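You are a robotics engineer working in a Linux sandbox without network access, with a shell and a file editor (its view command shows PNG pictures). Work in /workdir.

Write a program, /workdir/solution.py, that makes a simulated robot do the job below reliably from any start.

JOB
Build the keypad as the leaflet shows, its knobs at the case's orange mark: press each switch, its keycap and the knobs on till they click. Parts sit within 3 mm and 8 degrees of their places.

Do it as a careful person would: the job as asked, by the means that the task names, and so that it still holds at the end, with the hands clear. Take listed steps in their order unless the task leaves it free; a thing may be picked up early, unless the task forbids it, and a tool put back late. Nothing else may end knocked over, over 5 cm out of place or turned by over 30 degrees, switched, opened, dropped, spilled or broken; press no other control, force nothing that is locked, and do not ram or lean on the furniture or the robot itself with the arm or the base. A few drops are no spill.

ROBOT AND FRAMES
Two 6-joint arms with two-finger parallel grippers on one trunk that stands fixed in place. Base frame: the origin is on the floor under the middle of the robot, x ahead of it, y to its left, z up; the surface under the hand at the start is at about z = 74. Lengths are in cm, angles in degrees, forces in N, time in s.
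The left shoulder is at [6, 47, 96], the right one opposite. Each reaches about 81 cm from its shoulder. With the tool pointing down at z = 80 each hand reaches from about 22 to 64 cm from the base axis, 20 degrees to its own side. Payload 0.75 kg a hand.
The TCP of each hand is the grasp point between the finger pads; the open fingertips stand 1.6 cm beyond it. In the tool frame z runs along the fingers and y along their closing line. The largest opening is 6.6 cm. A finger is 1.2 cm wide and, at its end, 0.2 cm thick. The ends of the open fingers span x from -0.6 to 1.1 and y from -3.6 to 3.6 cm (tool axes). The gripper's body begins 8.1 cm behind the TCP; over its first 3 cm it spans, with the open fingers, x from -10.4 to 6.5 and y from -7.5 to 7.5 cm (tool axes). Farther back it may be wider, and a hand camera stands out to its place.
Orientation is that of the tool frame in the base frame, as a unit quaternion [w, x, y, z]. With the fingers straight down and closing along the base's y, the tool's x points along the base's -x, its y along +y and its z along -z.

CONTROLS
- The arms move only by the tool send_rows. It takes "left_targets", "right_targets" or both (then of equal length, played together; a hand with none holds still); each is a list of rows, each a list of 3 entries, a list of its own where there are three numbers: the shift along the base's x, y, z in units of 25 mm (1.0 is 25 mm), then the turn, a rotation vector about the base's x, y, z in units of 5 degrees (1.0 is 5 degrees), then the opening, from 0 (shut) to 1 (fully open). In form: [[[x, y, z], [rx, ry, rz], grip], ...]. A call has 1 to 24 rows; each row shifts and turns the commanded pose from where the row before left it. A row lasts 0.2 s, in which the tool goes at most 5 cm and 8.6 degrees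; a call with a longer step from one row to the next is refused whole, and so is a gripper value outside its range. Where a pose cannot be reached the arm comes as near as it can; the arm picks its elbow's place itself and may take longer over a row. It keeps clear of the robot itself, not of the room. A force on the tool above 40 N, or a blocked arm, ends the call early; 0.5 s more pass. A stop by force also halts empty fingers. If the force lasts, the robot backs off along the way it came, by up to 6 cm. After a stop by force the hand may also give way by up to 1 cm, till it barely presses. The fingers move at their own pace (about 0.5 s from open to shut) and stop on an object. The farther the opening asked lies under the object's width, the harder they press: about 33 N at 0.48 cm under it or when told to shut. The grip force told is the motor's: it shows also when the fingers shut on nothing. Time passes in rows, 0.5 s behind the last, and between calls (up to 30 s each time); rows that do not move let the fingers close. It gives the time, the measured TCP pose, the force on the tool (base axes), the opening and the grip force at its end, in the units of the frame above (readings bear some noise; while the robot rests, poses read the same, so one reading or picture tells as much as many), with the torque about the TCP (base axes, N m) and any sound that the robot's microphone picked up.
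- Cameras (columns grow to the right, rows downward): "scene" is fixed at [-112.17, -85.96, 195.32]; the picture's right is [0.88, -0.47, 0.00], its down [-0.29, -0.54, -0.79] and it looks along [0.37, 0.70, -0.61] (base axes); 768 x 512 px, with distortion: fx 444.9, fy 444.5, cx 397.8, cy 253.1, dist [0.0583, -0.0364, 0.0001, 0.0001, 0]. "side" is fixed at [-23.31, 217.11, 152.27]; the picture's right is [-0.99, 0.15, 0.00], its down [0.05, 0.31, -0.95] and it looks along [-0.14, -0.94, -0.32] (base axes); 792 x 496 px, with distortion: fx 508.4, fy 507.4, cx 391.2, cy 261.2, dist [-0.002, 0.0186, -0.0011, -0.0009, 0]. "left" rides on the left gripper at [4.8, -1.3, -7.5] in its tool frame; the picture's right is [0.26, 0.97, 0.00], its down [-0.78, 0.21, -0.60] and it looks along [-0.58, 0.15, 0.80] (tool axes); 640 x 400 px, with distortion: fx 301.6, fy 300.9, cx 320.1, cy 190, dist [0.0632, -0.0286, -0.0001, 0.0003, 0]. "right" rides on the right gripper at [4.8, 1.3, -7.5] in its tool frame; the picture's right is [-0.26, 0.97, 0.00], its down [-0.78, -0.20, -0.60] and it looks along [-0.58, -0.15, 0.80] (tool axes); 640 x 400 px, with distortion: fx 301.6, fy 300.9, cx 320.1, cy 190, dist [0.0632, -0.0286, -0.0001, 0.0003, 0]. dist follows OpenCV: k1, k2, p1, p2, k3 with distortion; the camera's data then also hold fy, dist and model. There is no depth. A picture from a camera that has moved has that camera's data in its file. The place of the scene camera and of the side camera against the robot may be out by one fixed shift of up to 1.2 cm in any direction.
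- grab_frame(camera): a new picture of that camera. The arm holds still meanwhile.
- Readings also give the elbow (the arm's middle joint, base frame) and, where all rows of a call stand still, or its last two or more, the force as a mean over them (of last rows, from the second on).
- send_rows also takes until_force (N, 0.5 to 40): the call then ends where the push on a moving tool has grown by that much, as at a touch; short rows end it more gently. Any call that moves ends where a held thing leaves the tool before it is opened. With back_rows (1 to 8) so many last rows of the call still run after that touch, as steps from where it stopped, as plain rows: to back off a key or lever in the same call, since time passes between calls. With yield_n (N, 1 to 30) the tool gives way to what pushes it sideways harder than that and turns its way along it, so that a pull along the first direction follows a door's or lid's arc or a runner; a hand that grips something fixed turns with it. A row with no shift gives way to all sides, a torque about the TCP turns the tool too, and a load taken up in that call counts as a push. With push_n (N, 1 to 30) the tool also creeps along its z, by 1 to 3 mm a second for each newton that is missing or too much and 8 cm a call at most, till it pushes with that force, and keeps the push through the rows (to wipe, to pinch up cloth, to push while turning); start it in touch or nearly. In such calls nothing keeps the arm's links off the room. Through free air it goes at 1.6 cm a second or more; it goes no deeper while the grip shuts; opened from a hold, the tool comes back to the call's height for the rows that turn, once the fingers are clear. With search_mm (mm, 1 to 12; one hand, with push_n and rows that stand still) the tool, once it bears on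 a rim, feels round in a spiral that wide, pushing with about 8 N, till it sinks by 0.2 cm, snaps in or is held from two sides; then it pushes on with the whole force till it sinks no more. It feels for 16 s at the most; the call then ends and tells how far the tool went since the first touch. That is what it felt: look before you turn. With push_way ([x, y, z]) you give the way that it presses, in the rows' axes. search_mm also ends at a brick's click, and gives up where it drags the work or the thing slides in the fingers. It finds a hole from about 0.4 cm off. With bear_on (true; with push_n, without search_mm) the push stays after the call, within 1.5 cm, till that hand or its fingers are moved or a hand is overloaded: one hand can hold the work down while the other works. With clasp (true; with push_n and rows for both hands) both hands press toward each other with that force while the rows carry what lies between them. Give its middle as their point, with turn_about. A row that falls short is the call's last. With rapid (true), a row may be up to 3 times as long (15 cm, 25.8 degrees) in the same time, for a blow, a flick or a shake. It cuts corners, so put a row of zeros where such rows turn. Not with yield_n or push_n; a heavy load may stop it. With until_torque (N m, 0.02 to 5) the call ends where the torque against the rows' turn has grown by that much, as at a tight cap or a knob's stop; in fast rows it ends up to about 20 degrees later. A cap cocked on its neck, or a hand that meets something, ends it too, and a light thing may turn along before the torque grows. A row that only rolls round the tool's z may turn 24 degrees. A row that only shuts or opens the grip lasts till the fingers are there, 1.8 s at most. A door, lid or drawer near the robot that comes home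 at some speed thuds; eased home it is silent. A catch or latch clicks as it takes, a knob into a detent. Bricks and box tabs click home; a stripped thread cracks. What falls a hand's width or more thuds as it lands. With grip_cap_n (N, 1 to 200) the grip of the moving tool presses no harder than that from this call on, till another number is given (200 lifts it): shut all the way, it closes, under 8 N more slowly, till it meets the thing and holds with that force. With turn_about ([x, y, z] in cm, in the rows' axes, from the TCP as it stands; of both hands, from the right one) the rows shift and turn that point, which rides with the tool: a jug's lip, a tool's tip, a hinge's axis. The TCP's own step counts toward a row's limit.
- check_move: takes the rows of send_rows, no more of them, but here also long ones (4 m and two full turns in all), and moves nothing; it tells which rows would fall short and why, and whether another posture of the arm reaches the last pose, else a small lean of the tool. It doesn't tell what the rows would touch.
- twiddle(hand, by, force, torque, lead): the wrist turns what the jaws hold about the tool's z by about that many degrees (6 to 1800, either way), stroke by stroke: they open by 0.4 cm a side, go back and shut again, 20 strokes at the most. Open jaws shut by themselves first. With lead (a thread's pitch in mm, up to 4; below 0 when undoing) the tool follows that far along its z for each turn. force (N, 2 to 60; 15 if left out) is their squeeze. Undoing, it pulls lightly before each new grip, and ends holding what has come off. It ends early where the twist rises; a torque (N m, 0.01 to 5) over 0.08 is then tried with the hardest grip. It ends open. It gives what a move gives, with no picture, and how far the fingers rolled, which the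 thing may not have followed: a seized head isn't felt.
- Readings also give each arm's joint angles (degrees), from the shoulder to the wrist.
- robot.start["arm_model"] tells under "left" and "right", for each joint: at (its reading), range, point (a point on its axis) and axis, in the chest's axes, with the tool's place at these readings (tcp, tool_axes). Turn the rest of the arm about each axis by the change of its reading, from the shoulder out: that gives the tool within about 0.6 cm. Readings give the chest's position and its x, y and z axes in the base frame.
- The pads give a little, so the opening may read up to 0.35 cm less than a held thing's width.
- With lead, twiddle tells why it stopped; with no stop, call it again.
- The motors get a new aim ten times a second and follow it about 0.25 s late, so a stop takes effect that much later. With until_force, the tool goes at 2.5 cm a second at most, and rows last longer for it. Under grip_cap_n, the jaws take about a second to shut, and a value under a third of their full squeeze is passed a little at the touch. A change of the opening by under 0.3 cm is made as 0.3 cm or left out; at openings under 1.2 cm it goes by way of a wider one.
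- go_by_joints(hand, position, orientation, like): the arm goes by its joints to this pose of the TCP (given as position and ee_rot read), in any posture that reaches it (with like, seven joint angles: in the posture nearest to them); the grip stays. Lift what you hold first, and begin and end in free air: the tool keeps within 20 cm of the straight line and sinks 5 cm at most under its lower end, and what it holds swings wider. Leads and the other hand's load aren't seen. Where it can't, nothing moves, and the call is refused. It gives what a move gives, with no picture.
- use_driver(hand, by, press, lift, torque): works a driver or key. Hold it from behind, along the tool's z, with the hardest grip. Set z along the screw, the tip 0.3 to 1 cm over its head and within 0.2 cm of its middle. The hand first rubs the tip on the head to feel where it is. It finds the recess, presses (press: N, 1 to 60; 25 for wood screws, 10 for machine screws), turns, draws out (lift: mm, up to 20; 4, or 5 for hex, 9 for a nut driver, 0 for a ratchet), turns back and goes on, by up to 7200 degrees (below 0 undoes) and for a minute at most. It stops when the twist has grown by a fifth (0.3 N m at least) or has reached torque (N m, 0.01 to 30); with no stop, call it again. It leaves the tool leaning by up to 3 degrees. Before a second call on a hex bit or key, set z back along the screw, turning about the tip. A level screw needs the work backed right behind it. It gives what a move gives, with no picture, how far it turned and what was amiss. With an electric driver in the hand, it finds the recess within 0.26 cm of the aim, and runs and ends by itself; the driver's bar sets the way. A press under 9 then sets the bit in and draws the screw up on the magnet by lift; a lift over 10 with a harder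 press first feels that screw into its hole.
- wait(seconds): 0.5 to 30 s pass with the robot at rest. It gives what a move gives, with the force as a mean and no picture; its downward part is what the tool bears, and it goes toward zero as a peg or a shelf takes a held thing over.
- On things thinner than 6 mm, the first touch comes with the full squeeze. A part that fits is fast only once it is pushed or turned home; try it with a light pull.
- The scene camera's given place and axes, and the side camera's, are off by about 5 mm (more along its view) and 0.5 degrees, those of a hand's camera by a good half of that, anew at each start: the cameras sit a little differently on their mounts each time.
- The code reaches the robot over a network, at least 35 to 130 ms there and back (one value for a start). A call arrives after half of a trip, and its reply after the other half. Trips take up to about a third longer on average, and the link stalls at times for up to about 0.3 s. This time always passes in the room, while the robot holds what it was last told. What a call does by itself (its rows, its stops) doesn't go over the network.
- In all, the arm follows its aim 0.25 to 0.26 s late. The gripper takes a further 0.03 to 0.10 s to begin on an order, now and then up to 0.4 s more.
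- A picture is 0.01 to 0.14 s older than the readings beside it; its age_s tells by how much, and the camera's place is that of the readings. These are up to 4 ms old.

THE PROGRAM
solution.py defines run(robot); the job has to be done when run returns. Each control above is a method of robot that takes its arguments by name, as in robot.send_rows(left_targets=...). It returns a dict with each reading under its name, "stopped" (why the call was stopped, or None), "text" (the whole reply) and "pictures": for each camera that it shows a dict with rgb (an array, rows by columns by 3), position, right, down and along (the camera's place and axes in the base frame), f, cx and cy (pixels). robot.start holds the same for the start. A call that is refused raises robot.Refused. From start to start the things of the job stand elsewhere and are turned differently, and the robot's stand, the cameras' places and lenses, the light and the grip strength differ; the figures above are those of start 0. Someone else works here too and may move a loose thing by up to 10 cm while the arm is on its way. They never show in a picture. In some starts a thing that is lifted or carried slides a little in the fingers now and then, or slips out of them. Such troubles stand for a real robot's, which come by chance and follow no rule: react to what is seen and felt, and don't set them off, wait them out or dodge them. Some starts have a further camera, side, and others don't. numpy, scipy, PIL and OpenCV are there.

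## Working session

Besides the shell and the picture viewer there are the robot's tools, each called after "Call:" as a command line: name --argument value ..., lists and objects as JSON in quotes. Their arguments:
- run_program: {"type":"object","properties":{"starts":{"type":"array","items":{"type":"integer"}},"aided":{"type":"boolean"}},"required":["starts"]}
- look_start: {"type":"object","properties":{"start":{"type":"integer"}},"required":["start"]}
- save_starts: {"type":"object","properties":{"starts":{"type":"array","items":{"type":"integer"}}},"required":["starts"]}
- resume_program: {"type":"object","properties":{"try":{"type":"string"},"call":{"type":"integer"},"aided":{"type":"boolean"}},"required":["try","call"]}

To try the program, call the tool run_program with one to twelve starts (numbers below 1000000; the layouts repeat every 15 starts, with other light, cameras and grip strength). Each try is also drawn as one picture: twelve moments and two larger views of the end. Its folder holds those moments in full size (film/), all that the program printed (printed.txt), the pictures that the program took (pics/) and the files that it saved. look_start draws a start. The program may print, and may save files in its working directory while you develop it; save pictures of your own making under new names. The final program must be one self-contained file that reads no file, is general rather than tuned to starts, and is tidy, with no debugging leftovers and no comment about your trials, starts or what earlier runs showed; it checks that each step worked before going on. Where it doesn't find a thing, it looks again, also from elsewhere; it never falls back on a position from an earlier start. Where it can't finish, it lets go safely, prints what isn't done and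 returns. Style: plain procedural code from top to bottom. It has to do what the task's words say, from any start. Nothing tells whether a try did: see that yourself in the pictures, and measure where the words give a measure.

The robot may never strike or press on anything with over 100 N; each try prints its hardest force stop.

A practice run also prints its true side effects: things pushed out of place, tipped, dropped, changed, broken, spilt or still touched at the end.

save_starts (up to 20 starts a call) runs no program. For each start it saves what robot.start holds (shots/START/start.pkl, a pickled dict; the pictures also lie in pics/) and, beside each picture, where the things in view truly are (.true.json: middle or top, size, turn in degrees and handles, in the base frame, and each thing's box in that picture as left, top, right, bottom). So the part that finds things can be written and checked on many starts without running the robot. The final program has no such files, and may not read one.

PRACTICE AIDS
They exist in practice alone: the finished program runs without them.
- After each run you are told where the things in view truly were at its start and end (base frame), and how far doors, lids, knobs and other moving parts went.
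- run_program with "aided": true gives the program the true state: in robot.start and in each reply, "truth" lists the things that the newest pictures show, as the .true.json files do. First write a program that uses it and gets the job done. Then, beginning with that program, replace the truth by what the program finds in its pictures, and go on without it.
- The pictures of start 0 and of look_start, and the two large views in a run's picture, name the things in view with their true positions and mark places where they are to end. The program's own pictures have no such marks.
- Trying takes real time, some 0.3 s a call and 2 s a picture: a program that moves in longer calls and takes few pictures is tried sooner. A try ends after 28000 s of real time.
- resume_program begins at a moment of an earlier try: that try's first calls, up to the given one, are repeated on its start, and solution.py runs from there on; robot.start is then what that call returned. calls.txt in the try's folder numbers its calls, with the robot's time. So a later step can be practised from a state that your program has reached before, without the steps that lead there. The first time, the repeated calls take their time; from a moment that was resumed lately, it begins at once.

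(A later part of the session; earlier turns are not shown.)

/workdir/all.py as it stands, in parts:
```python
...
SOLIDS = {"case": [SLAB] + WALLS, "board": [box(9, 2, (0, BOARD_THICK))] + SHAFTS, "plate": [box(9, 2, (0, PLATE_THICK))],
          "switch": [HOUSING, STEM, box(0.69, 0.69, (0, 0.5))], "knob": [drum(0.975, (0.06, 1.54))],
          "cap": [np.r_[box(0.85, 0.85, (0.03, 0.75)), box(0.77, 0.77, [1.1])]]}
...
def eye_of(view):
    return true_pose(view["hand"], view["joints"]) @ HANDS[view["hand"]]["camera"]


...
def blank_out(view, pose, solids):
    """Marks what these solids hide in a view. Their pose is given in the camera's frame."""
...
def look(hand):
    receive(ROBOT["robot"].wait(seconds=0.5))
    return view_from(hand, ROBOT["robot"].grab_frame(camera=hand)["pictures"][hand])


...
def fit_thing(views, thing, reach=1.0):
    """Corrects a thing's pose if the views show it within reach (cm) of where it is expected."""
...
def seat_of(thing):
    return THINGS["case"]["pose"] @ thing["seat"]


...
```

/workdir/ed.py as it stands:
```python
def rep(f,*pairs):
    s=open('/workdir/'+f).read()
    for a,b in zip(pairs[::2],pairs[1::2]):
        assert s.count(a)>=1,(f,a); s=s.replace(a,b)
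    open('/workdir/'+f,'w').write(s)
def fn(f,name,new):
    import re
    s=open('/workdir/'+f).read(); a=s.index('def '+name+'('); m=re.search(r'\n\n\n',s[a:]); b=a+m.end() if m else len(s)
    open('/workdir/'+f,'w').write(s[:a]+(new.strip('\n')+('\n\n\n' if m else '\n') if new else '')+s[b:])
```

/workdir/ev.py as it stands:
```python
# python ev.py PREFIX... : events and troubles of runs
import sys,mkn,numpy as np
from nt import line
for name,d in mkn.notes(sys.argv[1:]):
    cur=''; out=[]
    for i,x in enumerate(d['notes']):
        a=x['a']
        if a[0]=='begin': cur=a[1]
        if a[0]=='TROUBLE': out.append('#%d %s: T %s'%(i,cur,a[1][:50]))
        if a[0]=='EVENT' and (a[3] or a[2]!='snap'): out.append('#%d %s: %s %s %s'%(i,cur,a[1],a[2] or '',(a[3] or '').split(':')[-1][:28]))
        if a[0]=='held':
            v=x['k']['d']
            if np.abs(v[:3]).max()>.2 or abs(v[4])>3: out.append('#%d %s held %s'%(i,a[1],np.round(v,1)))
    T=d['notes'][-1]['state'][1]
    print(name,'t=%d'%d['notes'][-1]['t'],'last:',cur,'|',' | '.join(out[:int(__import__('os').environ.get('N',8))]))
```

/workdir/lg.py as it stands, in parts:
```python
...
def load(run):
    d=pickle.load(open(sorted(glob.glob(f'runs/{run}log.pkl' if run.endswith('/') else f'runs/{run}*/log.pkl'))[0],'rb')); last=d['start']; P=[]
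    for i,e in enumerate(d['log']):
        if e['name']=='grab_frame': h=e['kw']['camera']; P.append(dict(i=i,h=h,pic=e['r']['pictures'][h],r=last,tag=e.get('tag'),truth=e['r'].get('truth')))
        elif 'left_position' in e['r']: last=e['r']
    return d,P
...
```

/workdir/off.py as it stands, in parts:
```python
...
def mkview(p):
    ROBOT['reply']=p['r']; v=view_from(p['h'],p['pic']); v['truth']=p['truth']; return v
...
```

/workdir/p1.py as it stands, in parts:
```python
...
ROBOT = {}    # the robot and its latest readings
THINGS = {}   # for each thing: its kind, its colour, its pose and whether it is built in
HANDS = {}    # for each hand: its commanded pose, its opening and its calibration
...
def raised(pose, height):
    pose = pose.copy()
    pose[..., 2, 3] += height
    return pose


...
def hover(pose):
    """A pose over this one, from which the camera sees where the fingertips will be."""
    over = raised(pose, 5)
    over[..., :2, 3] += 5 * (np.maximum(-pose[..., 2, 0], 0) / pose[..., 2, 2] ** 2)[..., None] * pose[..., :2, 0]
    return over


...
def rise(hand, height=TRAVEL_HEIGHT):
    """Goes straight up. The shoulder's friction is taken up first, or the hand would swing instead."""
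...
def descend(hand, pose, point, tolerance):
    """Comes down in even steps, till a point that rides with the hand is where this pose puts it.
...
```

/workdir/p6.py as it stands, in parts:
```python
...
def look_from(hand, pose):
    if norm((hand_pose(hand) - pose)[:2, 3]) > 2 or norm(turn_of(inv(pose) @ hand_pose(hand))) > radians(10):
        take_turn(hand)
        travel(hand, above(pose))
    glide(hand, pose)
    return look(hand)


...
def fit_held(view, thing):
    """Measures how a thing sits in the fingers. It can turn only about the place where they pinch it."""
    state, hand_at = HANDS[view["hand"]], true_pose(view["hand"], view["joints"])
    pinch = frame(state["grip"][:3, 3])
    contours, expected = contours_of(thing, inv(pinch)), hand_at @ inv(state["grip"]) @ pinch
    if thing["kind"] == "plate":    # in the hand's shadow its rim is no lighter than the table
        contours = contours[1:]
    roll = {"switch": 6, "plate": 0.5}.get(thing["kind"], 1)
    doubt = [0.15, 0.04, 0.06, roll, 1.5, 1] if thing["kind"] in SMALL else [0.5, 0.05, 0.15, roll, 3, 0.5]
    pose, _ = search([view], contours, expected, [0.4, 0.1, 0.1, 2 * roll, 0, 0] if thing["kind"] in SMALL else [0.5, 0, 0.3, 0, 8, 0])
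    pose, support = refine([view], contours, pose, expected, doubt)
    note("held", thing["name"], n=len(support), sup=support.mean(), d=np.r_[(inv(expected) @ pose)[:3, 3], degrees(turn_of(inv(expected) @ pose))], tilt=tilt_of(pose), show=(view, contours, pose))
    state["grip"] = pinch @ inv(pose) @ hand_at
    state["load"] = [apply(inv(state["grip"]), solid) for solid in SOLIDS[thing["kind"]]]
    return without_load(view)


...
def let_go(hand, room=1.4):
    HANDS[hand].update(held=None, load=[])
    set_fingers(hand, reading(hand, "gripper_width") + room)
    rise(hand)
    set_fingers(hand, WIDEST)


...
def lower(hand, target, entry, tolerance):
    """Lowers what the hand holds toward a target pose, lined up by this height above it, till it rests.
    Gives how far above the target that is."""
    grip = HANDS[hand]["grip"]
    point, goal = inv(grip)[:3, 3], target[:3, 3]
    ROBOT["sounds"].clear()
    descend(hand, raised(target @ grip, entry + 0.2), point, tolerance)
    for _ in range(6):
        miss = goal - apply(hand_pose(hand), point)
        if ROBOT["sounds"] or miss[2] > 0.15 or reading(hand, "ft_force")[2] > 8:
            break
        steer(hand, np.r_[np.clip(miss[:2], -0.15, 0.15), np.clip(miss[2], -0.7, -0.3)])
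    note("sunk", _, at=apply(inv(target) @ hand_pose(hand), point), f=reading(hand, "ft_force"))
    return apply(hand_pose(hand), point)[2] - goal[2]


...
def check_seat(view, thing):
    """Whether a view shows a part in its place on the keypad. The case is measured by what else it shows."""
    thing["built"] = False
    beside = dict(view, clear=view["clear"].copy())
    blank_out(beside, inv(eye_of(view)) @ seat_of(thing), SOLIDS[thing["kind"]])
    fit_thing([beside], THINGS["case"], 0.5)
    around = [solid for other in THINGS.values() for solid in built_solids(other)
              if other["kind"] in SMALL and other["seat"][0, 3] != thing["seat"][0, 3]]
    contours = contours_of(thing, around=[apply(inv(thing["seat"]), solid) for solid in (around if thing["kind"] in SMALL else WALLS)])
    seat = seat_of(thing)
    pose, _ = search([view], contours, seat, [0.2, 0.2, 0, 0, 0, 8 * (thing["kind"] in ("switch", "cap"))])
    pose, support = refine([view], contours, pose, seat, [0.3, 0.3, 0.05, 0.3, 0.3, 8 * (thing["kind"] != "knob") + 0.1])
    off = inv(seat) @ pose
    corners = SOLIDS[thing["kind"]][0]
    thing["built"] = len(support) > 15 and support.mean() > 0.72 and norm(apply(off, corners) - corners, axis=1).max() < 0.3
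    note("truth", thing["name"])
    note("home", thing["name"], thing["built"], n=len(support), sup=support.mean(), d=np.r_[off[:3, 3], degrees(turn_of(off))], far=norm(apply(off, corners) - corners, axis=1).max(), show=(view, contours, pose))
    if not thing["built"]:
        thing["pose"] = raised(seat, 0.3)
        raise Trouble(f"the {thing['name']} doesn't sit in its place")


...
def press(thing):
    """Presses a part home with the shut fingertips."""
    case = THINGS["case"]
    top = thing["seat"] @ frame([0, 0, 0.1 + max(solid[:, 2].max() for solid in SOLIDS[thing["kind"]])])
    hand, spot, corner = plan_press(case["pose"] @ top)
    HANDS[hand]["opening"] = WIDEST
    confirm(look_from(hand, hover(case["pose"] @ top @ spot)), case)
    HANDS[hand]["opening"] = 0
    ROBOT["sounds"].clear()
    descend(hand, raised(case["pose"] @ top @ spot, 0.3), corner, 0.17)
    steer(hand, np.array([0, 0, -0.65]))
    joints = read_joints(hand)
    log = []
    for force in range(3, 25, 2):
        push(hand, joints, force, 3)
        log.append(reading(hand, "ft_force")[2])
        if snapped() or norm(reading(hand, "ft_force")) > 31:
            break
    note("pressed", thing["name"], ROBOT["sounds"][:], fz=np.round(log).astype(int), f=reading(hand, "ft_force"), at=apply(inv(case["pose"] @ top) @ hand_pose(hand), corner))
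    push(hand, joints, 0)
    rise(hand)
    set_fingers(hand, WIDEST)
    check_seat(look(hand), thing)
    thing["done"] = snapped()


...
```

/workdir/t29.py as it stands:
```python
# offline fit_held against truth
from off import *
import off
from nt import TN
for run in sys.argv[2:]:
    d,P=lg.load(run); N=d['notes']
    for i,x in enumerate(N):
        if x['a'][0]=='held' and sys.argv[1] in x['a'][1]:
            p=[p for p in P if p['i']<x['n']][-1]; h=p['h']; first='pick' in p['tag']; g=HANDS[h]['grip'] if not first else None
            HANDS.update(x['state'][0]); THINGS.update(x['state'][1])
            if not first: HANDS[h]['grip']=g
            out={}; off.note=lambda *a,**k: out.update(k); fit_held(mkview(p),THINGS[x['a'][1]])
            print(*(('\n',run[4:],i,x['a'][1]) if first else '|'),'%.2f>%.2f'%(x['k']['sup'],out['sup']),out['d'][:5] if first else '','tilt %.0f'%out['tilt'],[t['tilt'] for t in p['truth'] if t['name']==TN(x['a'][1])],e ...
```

```bash
cd /workdir && python - <<'EOF'
from ed import *
rep('p6.py','''    ROBOT["sounds"].clear()
    descend(hand, raised(target''','''    descend(hand, raised(target''','''    ROBOT["sounds"].clear()
    descend(hand, raised(case''','''    descend(hand, raised(case''','''        rise(hand)
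        view = fit_held(look_from''','''        rise(hand)
        ROBOT["sounds"].clear()
        view = fit_held(look_from''')
EOF
sed -i "s/out\['d'\]\[:5\] if first else ''/out['d'][:5]/" t29.py; python t29.py plate 033_start33/ 033_start39/ 033_start42/ 033_start22/ | cut -c1-250 | head -6; python t29.py board 033_start38/ 033_start39/
cat > t38.py <<'EOF'
from off import *
import off,copy,nt
for run in sys.argv[1:]:
    d,P=lg.load(run); N=d['notes']
    for i,x in enumerate(N):
        if x['a'][0]=='home':
            p=[p for p in P if p['i']<x['n']][-1]; j=max(k for k in range(i) if N[k]['a'][0]=='fit')
            H,T=copy.deepcopy(N[j]['state']); HANDS.update(H); THINGS.update(T)
            out={}; off.note=lambda *a,**k: out.update({a[0]:k})
            try: check_seat(mkview(p),THINGS[x['a'][1]])
            except Trouble: print('NO',end=' ')
            f,h=out['fit'],out['home']
            if x['a'][1] in('board','plate') or h['far']>.12 or h['sup']<.9: print(run[4:],x['a'][1],'case',f['n'],'%.2f'%f['sup'],f['moved'],'home',h['n'],'%.2f'%h['sup'],h['d'],'%.2f'%h['far'])
EOF
echo; python t38.py 033_start33/ 033_start39/ 033_start42/ 033_start22/
```

```text
 start33/ 42 plate 0.88>0.97 [0.02 0.   0.01 0.02 1.05] tilt 1 [1] | 0.65>0.57 [-0.06 -0.01  0.21  0.07 -4.21] tilt 4 [1] 
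 start39/ 51 plate 0.76>0.95 [-0.06  0.   -0.02 -0.05  0.25] tilt 0 [0] | 0.86>0.81 [-0.   -0.01  0.   -0.03 -0.05] tilt 2 [2] 
 start42/ 43 plate 0.84>0.99 [-0.   -0.01  0.07 -0.12 -0.56] tilt 0 [0] | 0.77>0.82 [ 0.    0.   -0.   -0.07  0.1 ] tilt 1 [2] 
 start22/ 51 plate 0.77>0.93 [ 0.03  0.01  0.02 -0.11  0.19] tilt 1 [0] | 0.69>0.62 [-0.1  -0.    0.11  0.01  0.32] tilt 2 [3] | 0.53>0.57 [-0.09 -0.02 -0.19 -0.09  5.27] tilt 5 [1] 
 start22/ 80 plate 0.80>0.95 [ 0.03  0.01  0.01 -0.07  0.08] tilt 1 [0] | 0.67>0.63 [-0.1  -0.    0.12  0.02  0.39] tilt 2 [3] | 0.56>0.56 [-0.08 -0.02 -0.19 -0.08  5.43] tilt 5 [1] 

 start38/ 38 board 1.00>1.00 [ 0.    0.01 -0.01 -0.28  0.25] tilt 0 [0] | 1.00>1.00 [-0.01  0.   -0.12 -0.13  3.6 ] tilt 3 [3] 
 start39/ 38 board 1.00>1.00 [-0.03  0.01 -0.02  0.27  0.3 ] tilt 1 [1] | 0.89>0.89 [ 0.    0.    0.    0.08 -0.38] tilt 0 [0] 
start33/ board case 133 0.99 [-0.06 -0.07  0.06] home 197 0.99 [ 0.14 -0.02 -0.05 -0.03  0.03 -0.09] 0.16
start33/ plate case 78 0.99 [-0.08 -0.17  0.17] home 270 0.96 [ 0.15 -0.02 -0.1   0.01  0.25  0.1 ] 0.21
start33/ red switch case 443 0.98 [-0.01 -0.03  0.01] home 88 0.88 [ 0.01 -0.01 -0.    0.   -0.02  0.72] 0.03
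start39/ board case 127 0.99 [ 0.09 -0.07  0.04] home 179 0.98 [ 0.12  0.03 -0.05 -0.02  0.04 -0.06] 0.13
start39/ plate case 76 0.99 [ 0.13 -0.04  0.11] home 250 0.95 [ 0.1  -0.01 -0.08 -0.    0.24  0.03] 0.16
start39/ inner knob case 310 0.98 [-0.09  0.05  0.05] home 96 0.82 [ 0.01  0.01 -0.03  0.01  0.04  0.  ] 0.03
start39/ outer knob case 444 0.97 [-0.01  0.04 -0.04] home 96 0.84 [-0.   -0.02 -0.02 -0.01  0.01  0.  ] 0.03
start42/ board case 84 0.99 [ 0.06 -0.13 -0.03] home 309 1.00 [-0.13 -0.01 -0.09  0.03 -0.35  0.02] 0.20
NO start42/ plate case 67 0.99 [ 0.41 -0.23  0.13] home 341 0.47 [ 0.02 -0.01 -0.03  0.01  0.01 -0.05] 0.05
start22/ board case 129 0.94 [-0.03 -0.09  0.06] home 179 0.99 [ 0.08 -0.02 -0.02 -0.02  0.02 -0.1 ] 0.09
```

```bash
cd /workdir && python - <<'EOF'
from ed import *
rep('p6.py','''    """Whether a view shows a part in its place on the keypad. The case is measured by what else it shows."""
    thing["built"] = False
    beside = dict(view, clear=view["clear"].copy())
    blank_out(beside, inv(eye_of(view)) @ seat_of(thing), SOLIDS[thing["kind"]])
    fit_thing([beside], THINGS["case"], 0.5)
''','''    """Makes sure that a view shows a part in its place on the keypad."""
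''','''    check_seat(look(hand), thing)
''','''    check_seat(look_from(hand, hover(case["pose"] @ top @ spot)), thing)
''','''    state["grip"] = pinch @ inv(pose) @ hand_at
''','''    if support.mean() > 0.72:
        state["grip"] = pinch @ inv(pose) @ hand_at
''')
EOF
sh mk; for r in 033_start33 033_start39 033_start42 033_start22 030_start31 030_start32 030_start34; do python nt.py $r/ "sunk" | head -3; done
```

```text
#33 c138 sunk 2 at=[-0.03 -0.00 0.22] f=[2.90 -3.60 12.10]
#46 c172 sunk 2 at=[-0.07 0.06 0.09] f=[3.80 -3.50 9.40]
#59 c205 sunk 2 at=[-0.02 -0.02 0.01] f=[0.50 2.30 11.50]
#25 c113 sunk 2 at=[0.01 0.01 0.00] f=[-1.80 -0.40 12.70]
#42 c171 sunk 4 at=[0.00 0.01 -0.09] f=[0.80 -1.90 12.40]
#55 c205 sunk 2 at=[-0.04 0.00 0.29] f=[-0.60 4.00 9.70]
#34 c141 sunk 2 at=[-0.00 -0.09 0.09] f=[-2.20 4.10 8.50]
#47 c177 sunk 2 at=[0.06 -0.02 0.32] f=[-2.10 3.90 9.30]
#61 c218 sunk 2 at=[0.03 0.05 0.25] f=[7.70 7.10 11.00]
#25 c115 sunk 2 at=[-0.01 0.02 0.00] f=[1.70 -1.70 12.00]
#42 c170 sunk 2 at=[-0.01 -0.06 0.26] f=[-0.40 0.70 9.80]
#57 c209 sunk 2 at=[-0.05 0.12 0.03] f=[6.80 0.20 10.30]
#34 c152 sunk 6 at=[0.11 -0.07 0.14] f=[-3.20 5.10 13.00]
#50 c214 sunk 5 at=[0.15 0.02 0.35] f=[-2.40 1.10 13.80]
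#66 c272 sunk 5 at=[0.01 0.09 0.03] f=[2.90 5.80 15.10]
#36 c164 sunk 6 at=[-0.12 -0.01 0.01] f=[3.30 -4.50 16.90]
#49 c203 sunk 4 at=[-0.00 -0.00 0.29] f=[-1.60 4.20 12.40]
#62 c243 sunk 5 at=[0.02 -0.00 -0.08] f=[-3.20 -6.10 13.40]
#34 c152 sunk 5 at=[0.11 -0.00 0.24] f=[5.40 -7.30 13.30]
#47 c192 sunk 5 at=[0.07 0.04 0.33] f=[-6.70 9.40 13.20]
#64 c259 sunk 5 at=[0.04 0.13 0.22] f=[3.90 5.60 15.50]
```

Call:
run_program --starts '[14,38,36,22]' --aided true

```text
start 14: the program ran to its end; ended at 1303 s after 805 calls; force stops 0; side effects: none; picture: runs/034_start14/film.png
truly, at the start (base frame, cm): keypad case middle [50.3, 6.9, 75.1], turned -4.0 degrees; keypad board middle [49.5, 37.2, 76.7], turned -101.0 degrees; switch plate middle [57.4, 35.6, 76.0], turned -101.0 degrees; red key switch middle [58.7, -23.5, 75.6], turned -80.0 degrees; yellow key switch middle [56.9, -12.8, 75.6], turned -80.0 degrees; green key switch middle [59.3, -27.0, 75.6], turned -80.0 degrees; blue key switch middle [57.5, -16.4, 75.6], turned -80.0 degrees; purple key switch middle [58.1, -19.9, 75.6], turned -80.0 degrees; red keycap middle [43.3, -2.7, 74.5], turned -167.0 degrees; yellow keycap middle [43.8, -24.5, 74.5], turned 1.0 degrees; green keycap middle [52.7, -3.8, 74.5], turned 38.0 degrees; blue keycap middle [62.2, -35.4, 74.5], turned 27.0 degrees; purple keycap middle [50.2, -18.7, 74.5], turned 77.0 degrees; brass knob middle [49.5, -13.9, 74.8], turned 172.0 degrees; brass knob middle [40.9, -9.1, 74.8], turned 175.0 degrees; switch holder middle [58.1, -19.9, 74.4], turned -80.0 degrees
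truly, at the end (base frame, cm): keypad case middle [32.2, 0.6, 75.1], turned 90.0 degrees; keypad board middle [32.2, 0.6, 76.4], turned 90.0 degrees; switch plate middle [32.2, 0.6, 75.9], turned 91.0 degrees; red key switch middle [32.3, -6.8, 76.4], turned 1.0 degrees; yellow key switch middle [32.2, -4.6, 76.4], turned -179.0 degrees; green key switch middle [32.2, -2.4, 76.4], turned 0.0 degrees; blue key switch middle [32.2, -0.2, 76.4], turned 0.0 degrees; purple key switch middle [32.2, 2.0, 76.4], turned 1.0 degrees; red keycap middle [32.3, -6.8, 77.5], turned -90.0 degrees; yellow keycap middle [32.2, -4.6, 77.5], turned -90.0 degrees; green keycap middle [32.2, -2.4, 77.5], turned 90.0 degrees; blue keycap middle [32.2, -0.2, 77.5], turned 90.0 degrees; purple keycap middle [32.2, 2.0, 77.5], turned -180.0 degrees; brass knob middle [32.2, 5.0, 77.2], turned -116.0 degrees; brass knob middle [32.1, 8.0, 77.2], turned 145.0 degrees; plate rest middle [53.4, 36.4, 74.9], turned -101.0 degrees
Not done: []
['the fingers missed the yellow cap', "the yellow cap isn't where it was"]

start 38: the program ran to its end; ended at 1385 s after 830 calls; force stops 0; side effects: none; picture: runs/034_start38/film.png
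truly, at the start (base frame, cm): keypad case middle [51.7, 8.7, 75.1], turned -57.0 degrees; keypad board middle [43.8, 34.1, 76.7], turned -65.0 degrees; switch plate middle [51.0, 37.5, 76.0], turned -65.0 degrees; red key switch middle [60.0, -16.3, 75.6], turned -81.0 degrees; yellow key switch middle [58.4, -5.6, 75.6], turned -81.0 degrees; green key switch middle [60.6, -19.9, 75.6], turned -81.0 degrees; blue key switch middle [58.9, -9.2, 75.6], turned -81.0 degrees; purple key switch middle [59.5, -12.8, 75.6], turned -81.0 degrees; red keycap middle [33.4, 1.8, 74.5], turned 9.0 degrees; yellow keycap middle [35.8, -15.0, 74.5], turned -97.0 degrees; green keycap middle [49.7, -5.5, 74.5], turned -121.0 degrees; blue keycap middle [62.0, -26.8, 74.5], turned -165.0 degrees; purple keycap middle [51.5, -22.7, 74.5], turned -97.0 degrees; brass knob middle [40.7, -8.8, 74.8], turned -166.0 degrees; brass knob middle [28.5, -16.9, 74.8], turned 129.0 degrees; plate rest middle [47.4, 35.8, 74.9], turned -65.0 degrees
truly, at the end (base frame, cm): keypad case middle [32.0, 2.9, 75.1], turned -82.0 degrees; keypad board middle [32.0, 2.9, 76.4], turned -82.0 degrees; switch plate middle [32.0, 2.9, 75.9], turned -82.0 degrees; red key switch middle [31.0, 10.3, 76.4], turned 8.0 degrees; yellow key switch middle [31.3, 8.1, 76.4], turned 9.0 degrees; green key switch middle [31.6, 5.9, 76.4], turned 8.0 degrees; blue key switch middle [31.9, 3.7, 76.4], turned 8.0 degrees; purple key switch middle [32.2, 1.5, 76.4], turned 8.0 degrees; red keycap middle [31.0, 10.3, 77.5], turned -172.0 degrees; yellow keycap middle [31.3, 8.1, 77.5], turned -171.0 degrees; green keycap middle [31.6, 5.9, 77.5], turned -82.0 degrees; blue keycap middle [31.9, 3.7, 77.5],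 turned -82.0 degrees; purple keycap middle [32.2, 1.5, 77.5], turned 8.0 degrees; brass knob middle [33.0, -4.4, 77.2], turned -143.0 degrees; brass knob middle [32.6, -1.4, 77.2], turned 77.0 degrees; plate rest middle [47.4, 35.8, 74.9], turned -65.0 degrees
Not done: []
['the fingers missed the blue cap', "the blue cap isn't where it was"]

start 36: the program ran to its end; ended at 1423 s after 894 calls; force stops 0; side effects: none; picture: runs/034_start36/film.png
truly, at the start (base frame, cm): keypad case middle [46.5, 6.2, 75.1], turned -163.0 degrees; keypad board middle [56.0, 30.6, 76.7], turned -78.0 degrees; switch plate middle [63.8, 32.3, 76.0], turned -78.0 degrees; red key switch middle [64.5, -17.9, 75.6], turned -81.0 degrees; green key switch middle [65.1, -21.5, 75.6], turned -81.0 degrees; purple key switch middle [64.0, -14.4, 75.6], turned -81.0 degrees; red keycap middle [37.6, -2.6, 74.5], turned -147.0 degrees; yellow keycap middle [58.4, -22.3, 74.5], turned -105.0 degrees; green keycap middle [42.8, -5.6, 74.5], turned 73.0 degrees; blue keycap middle [47.4, -34.5, 74.5], turned -75.0 degrees; purple keycap middle [46.9, -11.0, 74.5], turned 8.0 degrees; brass knob middle [29.9, -2.7, 74.8], turned -69.0 degrees; brass knob middle [55.9, -6.7, 74.8], turned -114.0 degrees; switch holder middle [64.0, -14.4, 74.4], turned -81.0 degrees; plate rest middle [59.9, 31.4, 74.9], turned -78.0 degrees
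truly, at the end (base frame, cm): keypad case middle [30.5, 12.2, 75.1], turned 104.0 degrees; keypad board middle [30.5, 12.2, 76.4], turned 104.0 degrees; switch plate middle [30.5, 12.2, 75.9], turned 104.0 degrees; red key switch middle [32.3, 5.0, 76.4], turned 14.0 degrees; purple key switch middle [63.9, -14.5, 75.6], turned -93.0 degrees; red keycap middle [37.6, -2.6, 74.5], turned -147.0 degrees; yellow keycap middle [58.4, -22.3, 74.5], turned -105.0 degrees; green keycap middle [42.8, -5.6, 74.5], turned 73.0 degrees; blue keycap middle [47.4, -34.5, 74.5], turned -75.0 degrees; brass knob middle [29.9, -2.7, 74.8], turned -69.0 degrees; brass knob middle [55.9, -6.7, 74.8], turned -114.0 degrees; gold thumb nut middle [46.0, 70.0, 74.6], turned -90.0 degrees; lithium cell middle [53.8, 67.3, 77.6], turned -90.0 degrees; plate rest middle [59.9, 31.4, 74.9], turned -78.0 degrees; lithium cell middle [59.2, 67.3, 77.6], turned -90.0 degrees; lithium cell middle [53.8, 72.5, 77.6], turned -90.0 degrees
Not done: ['green switch', 'blue switch', 'purple switch', 'red cap', 'yellow cap', 'green cap', 'blue cap', 'purple cap', 'inner knob', 'outer knob']
["the yellow switch doesn't sit in its place", 'the right hand was stopped']

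start 22: the program ran to its end; ended at 1459 s after 872 calls; force stops 1, the hardest at 40 N; side effects: none; picture: runs/034_start22/film.png
truly, at the start (base frame, cm): keypad case middle [51.0, 18.0, 75.1], turned 89.0 degrees; keypad board middle [46.5, 42.3, 76.7], turned -97.0 degrees; switch plate middle [54.4, 41.4, 76.0], turned -97.0 degrees; red key switch middle [58.1, -2.1, 75.6], turned -96.0 degrees; yellow key switch middle [59.2, 8.6, 75.6], turned -96.0 degrees; green key switch middle [57.7, -5.7, 75.6], turned -96.0 degrees; blue key switch middle [58.8, 5.0, 75.6], turned -96.0 degrees; purple key switch middle [58.5, 1.4, 75.6], turned -96.0 degrees; red keycap middle [45.1, -2.9, 74.5], turned -95.0 degrees; yellow keycap middle [36.6, -9.8, 74.5], turned -40.0 degrees; green keycap middle [40.6, 4.8, 74.5], turned 72.0 degrees; blue keycap middle [53.4, -15.4, 74.5], turned 144.0 degrees; purple keycap middle [40.9, -6.4, 74.5], turned -128.0 degrees; brass knob middle [31.3, -3.7, 74.8], turned -163.0 degrees; brass knob middle [43.6, -10.5, 74.8], turned 12.0 degrees; switch holder middle [58.5, 1.4, 74.4], turned -96.0 degrees
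truly, at the end (base frame, cm): keypad case middle [41.9, 6.4, 75.1], turned 42.0 degrees; keypad board middle [41.9, 6.3, 76.4], turned 42.0 degrees; switch plate middle [41.9, 6.3, 75.9], turned 42.0 degrees; red key switch middle [36.4, 1.4, 76.4], turned -137.0 degrees; yellow key switch middle [38.1, 2.8, 76.4], turned 132.0 degrees; green key switch middle [53.4, -4.0, 74.8], turned -112.0 degrees; blue key switch middle [58.7, 5.1, 75.6], turned -98.0 degrees; purple key switch middle [58.0, 1.6, 75.7], turned -96.0 degrees; red keycap middle [45.1, -2.9, 74.5], turned -95.0 degrees; yellow keycap middle [36.6, -9.8, 74.5], turned -40.0 degrees; green keycap middle [32.9, 12.1, 74.5], turned -150.0 degrees; blue keycap middle [53.4, -15.4, 74.5], turned 144.0 degrees; purple keycap middle [40.9, -6.4, 74.5], turned -128.0 degrees; brass knob middle [31.3, -3.7, 74.8], turned -163.0 degrees; brass knob middle [43.6, -10.5, 74.8], turned 12.0 degrees; plate rest middle [50.4, 41.9, 74.9], turned -97.0 degrees
Not done: ['green switch', 'blue switch', 'purple switch', 'red cap', 'yellow cap', 'green cap', 'blue cap', 'purple cap', 'inner knob', 'outer knob']
['the right hand was stopped', "the green switch isn't where it was"]
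```

```bash
cd /workdir; N=14 python ev.py 034; python nt.py 034_start36/ "" 56 110 | cut -c1-190
```

```text
034_start14 t=1295 last: outer knob | #169 yellow cap: T the fingers missed the yellow cap | #172 yellow cap: T the yellow cap isn't where it was
034_start22 t=1451 last: green switch | #69 red switch: set_fingers   the force on the tool passe | #70 red switch: T the right hand was stopped | #114 green switch: T the green switch isn't where it was
034_start36 t=1416 last: green switch | #51 plate held [ 0.1  0.  -0.4  0.1  0.   0.2] | #91 yellow switch: T the yellow switch doesn't sit in its place | #119 green switch: rise thud  the held thing left the too | #120 green switch: T the right hand was stopped
034_start38 t=1378 last: outer knob | #204 blue cap: T the fingers missed the blue cap | #207 blue cap: T the blue cap isn't where it was
#56 c186 begin red switch 
#57 c186 plan red switch 2.31 right 
#58 c193 fit red switch True n=82 sup=1.00 moved=[-0.03 -0.04 0.00] yaw=0.76 tilt=0.00
#59 c198 descend right 0 miss=[0.13 0.10 -0.05]
#60 c204 descend right 1 miss=[0.17 0.13 0.18]
#61 c210 descend right 2 miss=[0.02 -0.06 -0.08]
#62 c211 grip red switch width=1.44 lean=-24.00
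#63 c213 held red switch n=59 sup=0.75 d=[0.19 0.02 0.04 -1.97 0.16 0.22] tilt=2.00
#64 c220 held red switch n=54 sup=0.83 d=[0.01 0.03 0.01 -4.36 0.19 0.28] tilt=4.79
#65 c220 fit case True n=200 sup=0.99 moved=[0.06 -0.02 0.07] yaw=-0.05 tilt=0.10
#66 c225 descend right 0 miss=[-0.07 0.01 -0.16]
#67 c227 sunk 2 at=[0.01 -0.08 0.11] f=[0.80 2.40 8.40]
#68 c233 truth red switch case [30.40 12.10] 103 [-7.38 0.06 75.60 77.40] yaw -90 tilt 0 
#69 c233 home red switch True n=82 sup=1.00 d=[0.03 -0.01 -0.01 -0.00 -0.00 -0.31] far=0.04
#70 c239 fit case True n=426 sup=0.81 moved=[-0.09 -0.05 0.03] yaw=0.37 tilt=0.12
#71 c244 descend left 0 miss=[-0.00 -0.02 -0.00]
#72 c248 EVENT push snap None 
#73 c248 pressed red switch [snap] fz=[11 13 18] f=[-2.30 3.50 17.60] at=[-0.08 -0.01 -0.21]
#74 c254 truth red switch case [30.40 12.10] 103 [-7.38 0.06 75.50 77.30] yaw -90 tilt 0 
#75 c254 home red switch True n=89 sup=1.00 d=[-0.01 -0.03 -0.01 0.00 0.00 -0.27] far=0.03
#76 c254 begin yellow switch 
#77 c254 plan yellow switch 9.67 right 
#78 c261 fit yellow switch True n=89 sup=1.00 moved=[0.06 -0.00 0.00] yaw=1.02 tilt=0.00
#79 c266 descend right 0 miss=[0.11 0.07 -0.04]
#80 c272 descend right 1 miss=[0.16 0.11 0.13]
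#81 c278 descend right 2 miss=[0.10 0.05 -0.05]
#82 c279 grip yellow switch width=1.44 lean=-32.64
#83 c281 held yellow switch n=60 sup=0.78 d=[0.16 0.04 0.05 -1.62 0.67 -0.01] tilt=1.98
#84 c288 held yellow switch n=60 sup=0.90 d=[-0.01 0.02 0.01 -0.42 0.75 0.07] tilt=1.10
#85 c288 fit case True n=257 sup=1.00 moved=[0.11 0.02 -0.10] yaw=-0.09 tilt=0.06
#86 c293 descend right 0 miss=[0.03 0.17 0.19]
#87 c299 descend right 1 miss=[-0.11 0.05 -0.08]
#88 c301 sunk 2 at=[0.04 -0.02 0.14] f=[-4.90 -8.90 8.40]
#89 c307 truth yellow switch case [30.50 12.20] 104 [-5.17 -0.05 75.60 77.40] yaw -90 tilt 0 
#90 c307 home yellow switch False n=89 sup=1.00 d=[0.19 -0.23 -0.00 -0.01 0.02 0.63] far=0.31
#91 c307 TROUBLE the yellow switch doesn't sit in its place 
#92 c312 plan yellow switch 24.05 left 
#93 c318 fit yellow switch True n=89 sup=1.00 moved=[0.15 0.13 -0.00] yaw=1.70 tilt=0.00
#94 c323 descend left 0 miss=[-0.04 0.03 -0.15]
#95 c324 grip yellow switch width=1.33 lean=0.00
#96 c326 held yellow switch n=55 sup=0.87 d=[0.01 -0.01 -0.03 -1.22 -0.30 0.07] tilt=1.71
#97 c332 held yellow switch n=55 sup=0.85 d=[0.01 -0.01 -0.02 -2.06 0.28 -0.01] tilt=2.45
#98 c332 fit case True n=330 sup=1.00 moved=[0.12 0.15 -0.04] yaw=1.13 tilt=0.04
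#99 c337 descend left 0 miss=[-0.19 0.17 -0.04]
#100 c343 descend left 1 miss=[-0.06 -0.03 -0.02]
#101 c345 sunk 2 at=[-0.04 -0.11 0.28] f=[-1.40 1.90 11.00]
#102 c351 truth yellow switch case [30.50 12.20] 104 [-5.17 -0.05 75.60 77.40] yaw 0 tilt 0 
#103 c351 home yellow switch True n=89 sup=0.99 d=[0.06 0.02 -0.00 -0.01 0.03 0.00] far=0.06
#104 c354 fit case True n=582 sup=0.99 moved=[0.03 0.04 -0.02] yaw=-0.26 tilt=0.09
#105 c359 descend left 0 miss=[0.00 -0.09 0.01]
#106 c363 EVENT push snap None 
#107 c363 pressed yellow switch [snap] fz=[12 13 17] f=[1.20 -2.50 17.20] at=[0.05 -0.03 -0.06]
#108 c369 truth yellow switch case [30.50 12.20] 104 [-5.17 -0.05 75.50 77.30] yaw 0 tilt 0 
#109 c369 home yellow switch True n=89 sup=0.98 d=[-0.04 0.04 -0.01 -0.00 0.02 0.89] far=0.08
```

```bash
cd /workdir && python nt.py 034_start36/ "" 110 142 | cut -c1-190;  python nt.py 034_start22/ "" 62 118 | cut -c1-190
```

```text
#110 c369 begin green switch 
#111 c369 plan green switch 1.93 right 
#112 c376 fit green switch True n=82 sup=1.00 moved=[-0.01 -0.10 0.00] yaw=0.72 tilt=0.00
#113 c381 descend right 0 miss=[0.12 0.11 0.29]
#114 c387 descend right 1 miss=[0.16 0.07 0.30]
#115 c393 descend right 2 miss=[0.21 0.12 0.17]
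#116 c399 descend right 3 miss=[0.04 0.10 -0.14]
#117 c400 grip green switch width=1.33 lean=-21.00
#118 c402 held green switch n=55 sup=0.84 d=[0.07 0.02 0.01 2.27 0.20 0.14] tilt=2.29
#119 c404 EVENT rise thud stopped in row 8 (right hand): the held thing left the tool; the commanded pose is now the measured one 
#120 c404 TROUBLE the right hand was stopped 
#121 c453 fit case True n=1933 sup=0.98 moved=[0.01 -0.07 0.16] yaw=-0.13 tilt=0.15
#122 c453 fit blue switch True n=242 sup=0.99 moved=[0.05 -0.02 0.00] yaw=9.90 tilt=0.00
#123 c453 fit purple switch True n=237 sup=0.99 moved=[0.12 0.06 -0.00] yaw=-3.46 tilt=0.00
#124 c453 fit red cap True n=229 sup=1.00 moved=[0.01 -0.04 0.00] yaw=32.22 tilt=0.00
#125 c453 fit yellow cap True n=230 sup=1.00 moved=[0.01 0.03 -0.00] yaw=-15.42 tilt=0.00
#126 c453 fit green cap True n=224 sup=0.95 moved=[0.00 0.07 -0.00] yaw=-17.48 tilt=0.00
#127 c453 fit blue cap True n=224 sup=0.97 moved=[0.00 0.00 0.00] yaw=15.74 tilt=0.00
#128 c453 fit purple cap True n=222 sup=0.74 moved=[-0.02 -0.00 0.00] yaw=8.20 tilt=0.00
#129 c453 fit inner knob True n=288 sup=0.98 moved=[-0.07 -0.01 -0.00] yaw=-0.01 tilt=0.00
#130 c453 fit outer knob True n=288 sup=0.98 moved=[0.08 -0.01 -0.00] yaw=-0.01 tilt=0.00
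#131 c453 found [green switch] 
#132 c497 fit case True n=1899 sup=0.98 moved=[0.01 0.01 -0.03] yaw=-0.01 tilt=0.15
#133 c497 fit blue switch True n=242 sup=1.00 moved=[0.06 -0.01 0.00] yaw=8.75 tilt=0.00
#134 c497 fit purple switch True n=237 sup=1.00 moved=[0.10 0.04 -0.00] yaw=-2.72 tilt=0.00
#135 c497 fit red cap True n=229 sup=1.00 moved=[0.01 -0.04 0.00] yaw=32.25 tilt=0.00
#136 c497 fit yellow cap True n=230 sup=1.00 moved=[0.01 0.02 -0.00] yaw=-15.35 tilt=0.00
#137 c497 fit green cap True n=224 sup=0.99 moved=[0.03 0.04 -0.00] yaw=-16.17 tilt=0.00
#138 c497 fit blue cap True n=224 sup=0.99 moved=[-0.00 -0.01 0.00] yaw=16.03 tilt=0.00
#139 c497 fit purple cap True n=222 sup=0.73 moved=[-0.01 -0.01 -0.00] yaw=8.91 tilt=0.00
#140 c497 fit inner knob True n=288 sup=1.00 moved=[-0.05 0.01 -0.00] yaw=-0.01 tilt=0.00
#141 c497 fit outer knob True n=288 sup=0.97 moved=[0.06 0.01 -0.00] yaw=-0.01 tilt=0.00
#62 c211 sunk 3 at=[0.03 0.02 0.03] f=[2.80 -3.90 11.90]
#63 c217 truth plate case [41.80 6.50] 41 [0.00 0.00 75.70 76.20] yaw 0 tilt 0 
#64 c217 home plate True n=249 sup=0.90 d=[-0.00 0.05 -0.02 0.01 0.07 0.05] far=0.07
#65 c217 begin red switch 
#66 c217 plan red switch 14.02 right 
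#67 c223 fit red switch True n=82 sup=0.99 moved=[0.07 -0.02 -0.00] yaw=-0.09 tilt=0.00
#68 c228 descend right 0 miss=[0.04 -0.05 -0.17]
#69 c229 EVENT set_fingers None stopped in row 1 (right hand): the force on the tool passed its limit at 40 N (the readings are from after the stop); the commanded pose is now the measured o
#70 c229 TROUBLE the right hand was stopped 
#71 c233 plan red switch 14.18 right 
#72 c236 fit red switch True n=82 sup=0.98 moved=[0.10 0.08 -0.00] yaw=-2.00 tilt=0.00
#73 c241 descend right 0 miss=[-0.02 -0.04 -0.28]
#74 c247 descend right 1 miss=[0.19 0.11 0.28]
#75 c253 descend right 2 miss=[0.15 0.19 0.40]
#76 c259 descend right 3 miss=[0.06 0.03 -0.04]
#77 c260 grip red switch width=1.42 lean=-32.64
#78 c262 held red switch n=51 sup=0.80 d=[0.12 0.02 -0.00 -0.88 -0.24 0.31] tilt=1.05
#79 c269 held red switch n=52 sup=0.81 d=[0.02 0.00 -0.03 -0.30 -0.38 0.11] tilt=0.38
#80 c269 fit case True n=215 sup=0.96 moved=[-0.04 -0.03 -0.07] yaw=-0.05 tilt=0.07
#81 c274 descend right 0 miss=[0.14 0.07 0.07]
#82 c280 descend right 1 miss=[0.09 -0.03 0.03]
#83 c282 sunk 2 at=[0.05 0.07 0.07] f=[-2.80 -2.50 8.60]
#84 c288 truth red switch case [41.80 6.50] 41 [-7.37 -0.09 75.60 77.40] yaw -179 tilt 0 
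#85 c288 home red switch True n=82 sup=1.00 d=[0.05 0.02 -0.00 -0.01 -0.01 0.16] far=0.06
#86 c293 fit case True n=233 sup=0.92 moved=[0.03 0.05 -0.01] yaw=-0.19 tilt=0.09
#87 c298 descend right 0 miss=[0.03 0.07 -0.04]
#88 c302 EVENT push snap None 
#89 c302 pressed red switch [snap] fz=[9 12 18] f=[5.40 6.80 18.10] at=[0.03 -0.01 -0.10]
#90 c308 truth red switch case [41.80 6.50] 41 [-7.37 -0.09 75.50 77.30] yaw -179 tilt 0 
#91 c308 home red switch True n=89 sup=0.99 d=[-0.00 -0.03 0.00 0.00 -0.03 0.66] far=0.04
#92 c308 begin yellow switch 
#93 c308 plan yellow switch 2.84 left 
#94 c316 fit yellow switch True n=82 sup=0.98 moved=[-0.02 0.05 0.00] yaw=-0.17 tilt=0.00
#95 c321 descend left 0 miss=[0.24 -0.17 0.37]
#96 c327 descend left 1 miss=[0.04 -0.04 0.06]
#97 c328 grip yellow switch width=1.46 lean=-24.00
#98 c330 held yellow switch n=59 sup=0.81 d=[0.01 0.01 -0.02 -5.36 -0.02 0.08] tilt=5.12
#99 c337 held yellow switch n=59 sup=0.78 d=[0.00 -0.00 -0.03 -1.29 -0.33 0.02] tilt=1.70
#100 c337 fit case True n=420 sup=0.92 moved=[0.01 0.02 0.03] yaw=0.24 tilt=0.02
#101 c342 descend left 0 miss=[-0.02 -0.01 0.06]
#102 c344 sunk 2 at=[-0.05 -0.10 0.12] f=[2.80 -1.50 8.20]
#103 c350 truth yellow switch case [41.90 6.40] 42 [-5.17 -0.06 75.60 77.40] yaw 90 tilt 0 
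#104 c350 home yellow switch True n=82 sup=0.99 d=[-0.03 -0.21 0.00 -0.01 0.00 0.96] far=0.23
#105 c355 fit case True n=580 sup=0.97 moved=[0.07 -0.13 0.01] yaw=0.64 tilt=0.05
#106 c360 descend left 0 miss=[-0.03 0.11 -0.02]
#107 c367 EVENT push snap None 
#108 c367 pressed yellow switch [snap] fz=[11 16 19 22 24 26] f=[-8.00 10.30 25.70] at=[-0.05 -0.21 -0.11]
#109 c373 truth yellow switch case [41.90 6.40] 42 [-5.23 -0.13 75.50 77.30] yaw 90 tilt 0 
#110 c373 home yellow switch True n=89 sup=1.00 d=[-0.00 -0.00 -0.00 -0.01 0.03 0.15] far=0.01
#111 c373 begin green switch 
#112 c373 plan green switch 7.79 right 
#113 c380 fit green switch False n=82 sup=0.06 moved=[0.21 0.44 0.00] yaw=-20.09 tilt=0.00
#114 c380 TROUBLE the green switch isn't where it was 
#115 c431 fit case True n=2513 sup=0.98 moved=[0.00 -0.02 -0.01] yaw=0.11 tilt=0.07
#116 c431 fit green switch False n=80 sup=0.45 moved=[0.31 -0.52 0.00] yaw=0.10 tilt=0.00
#117 c431 fit blue switch True n=249 sup=1.00 moved=[0.00 -0.02 -0.00] yaw=-8.04 tilt=0.00
```

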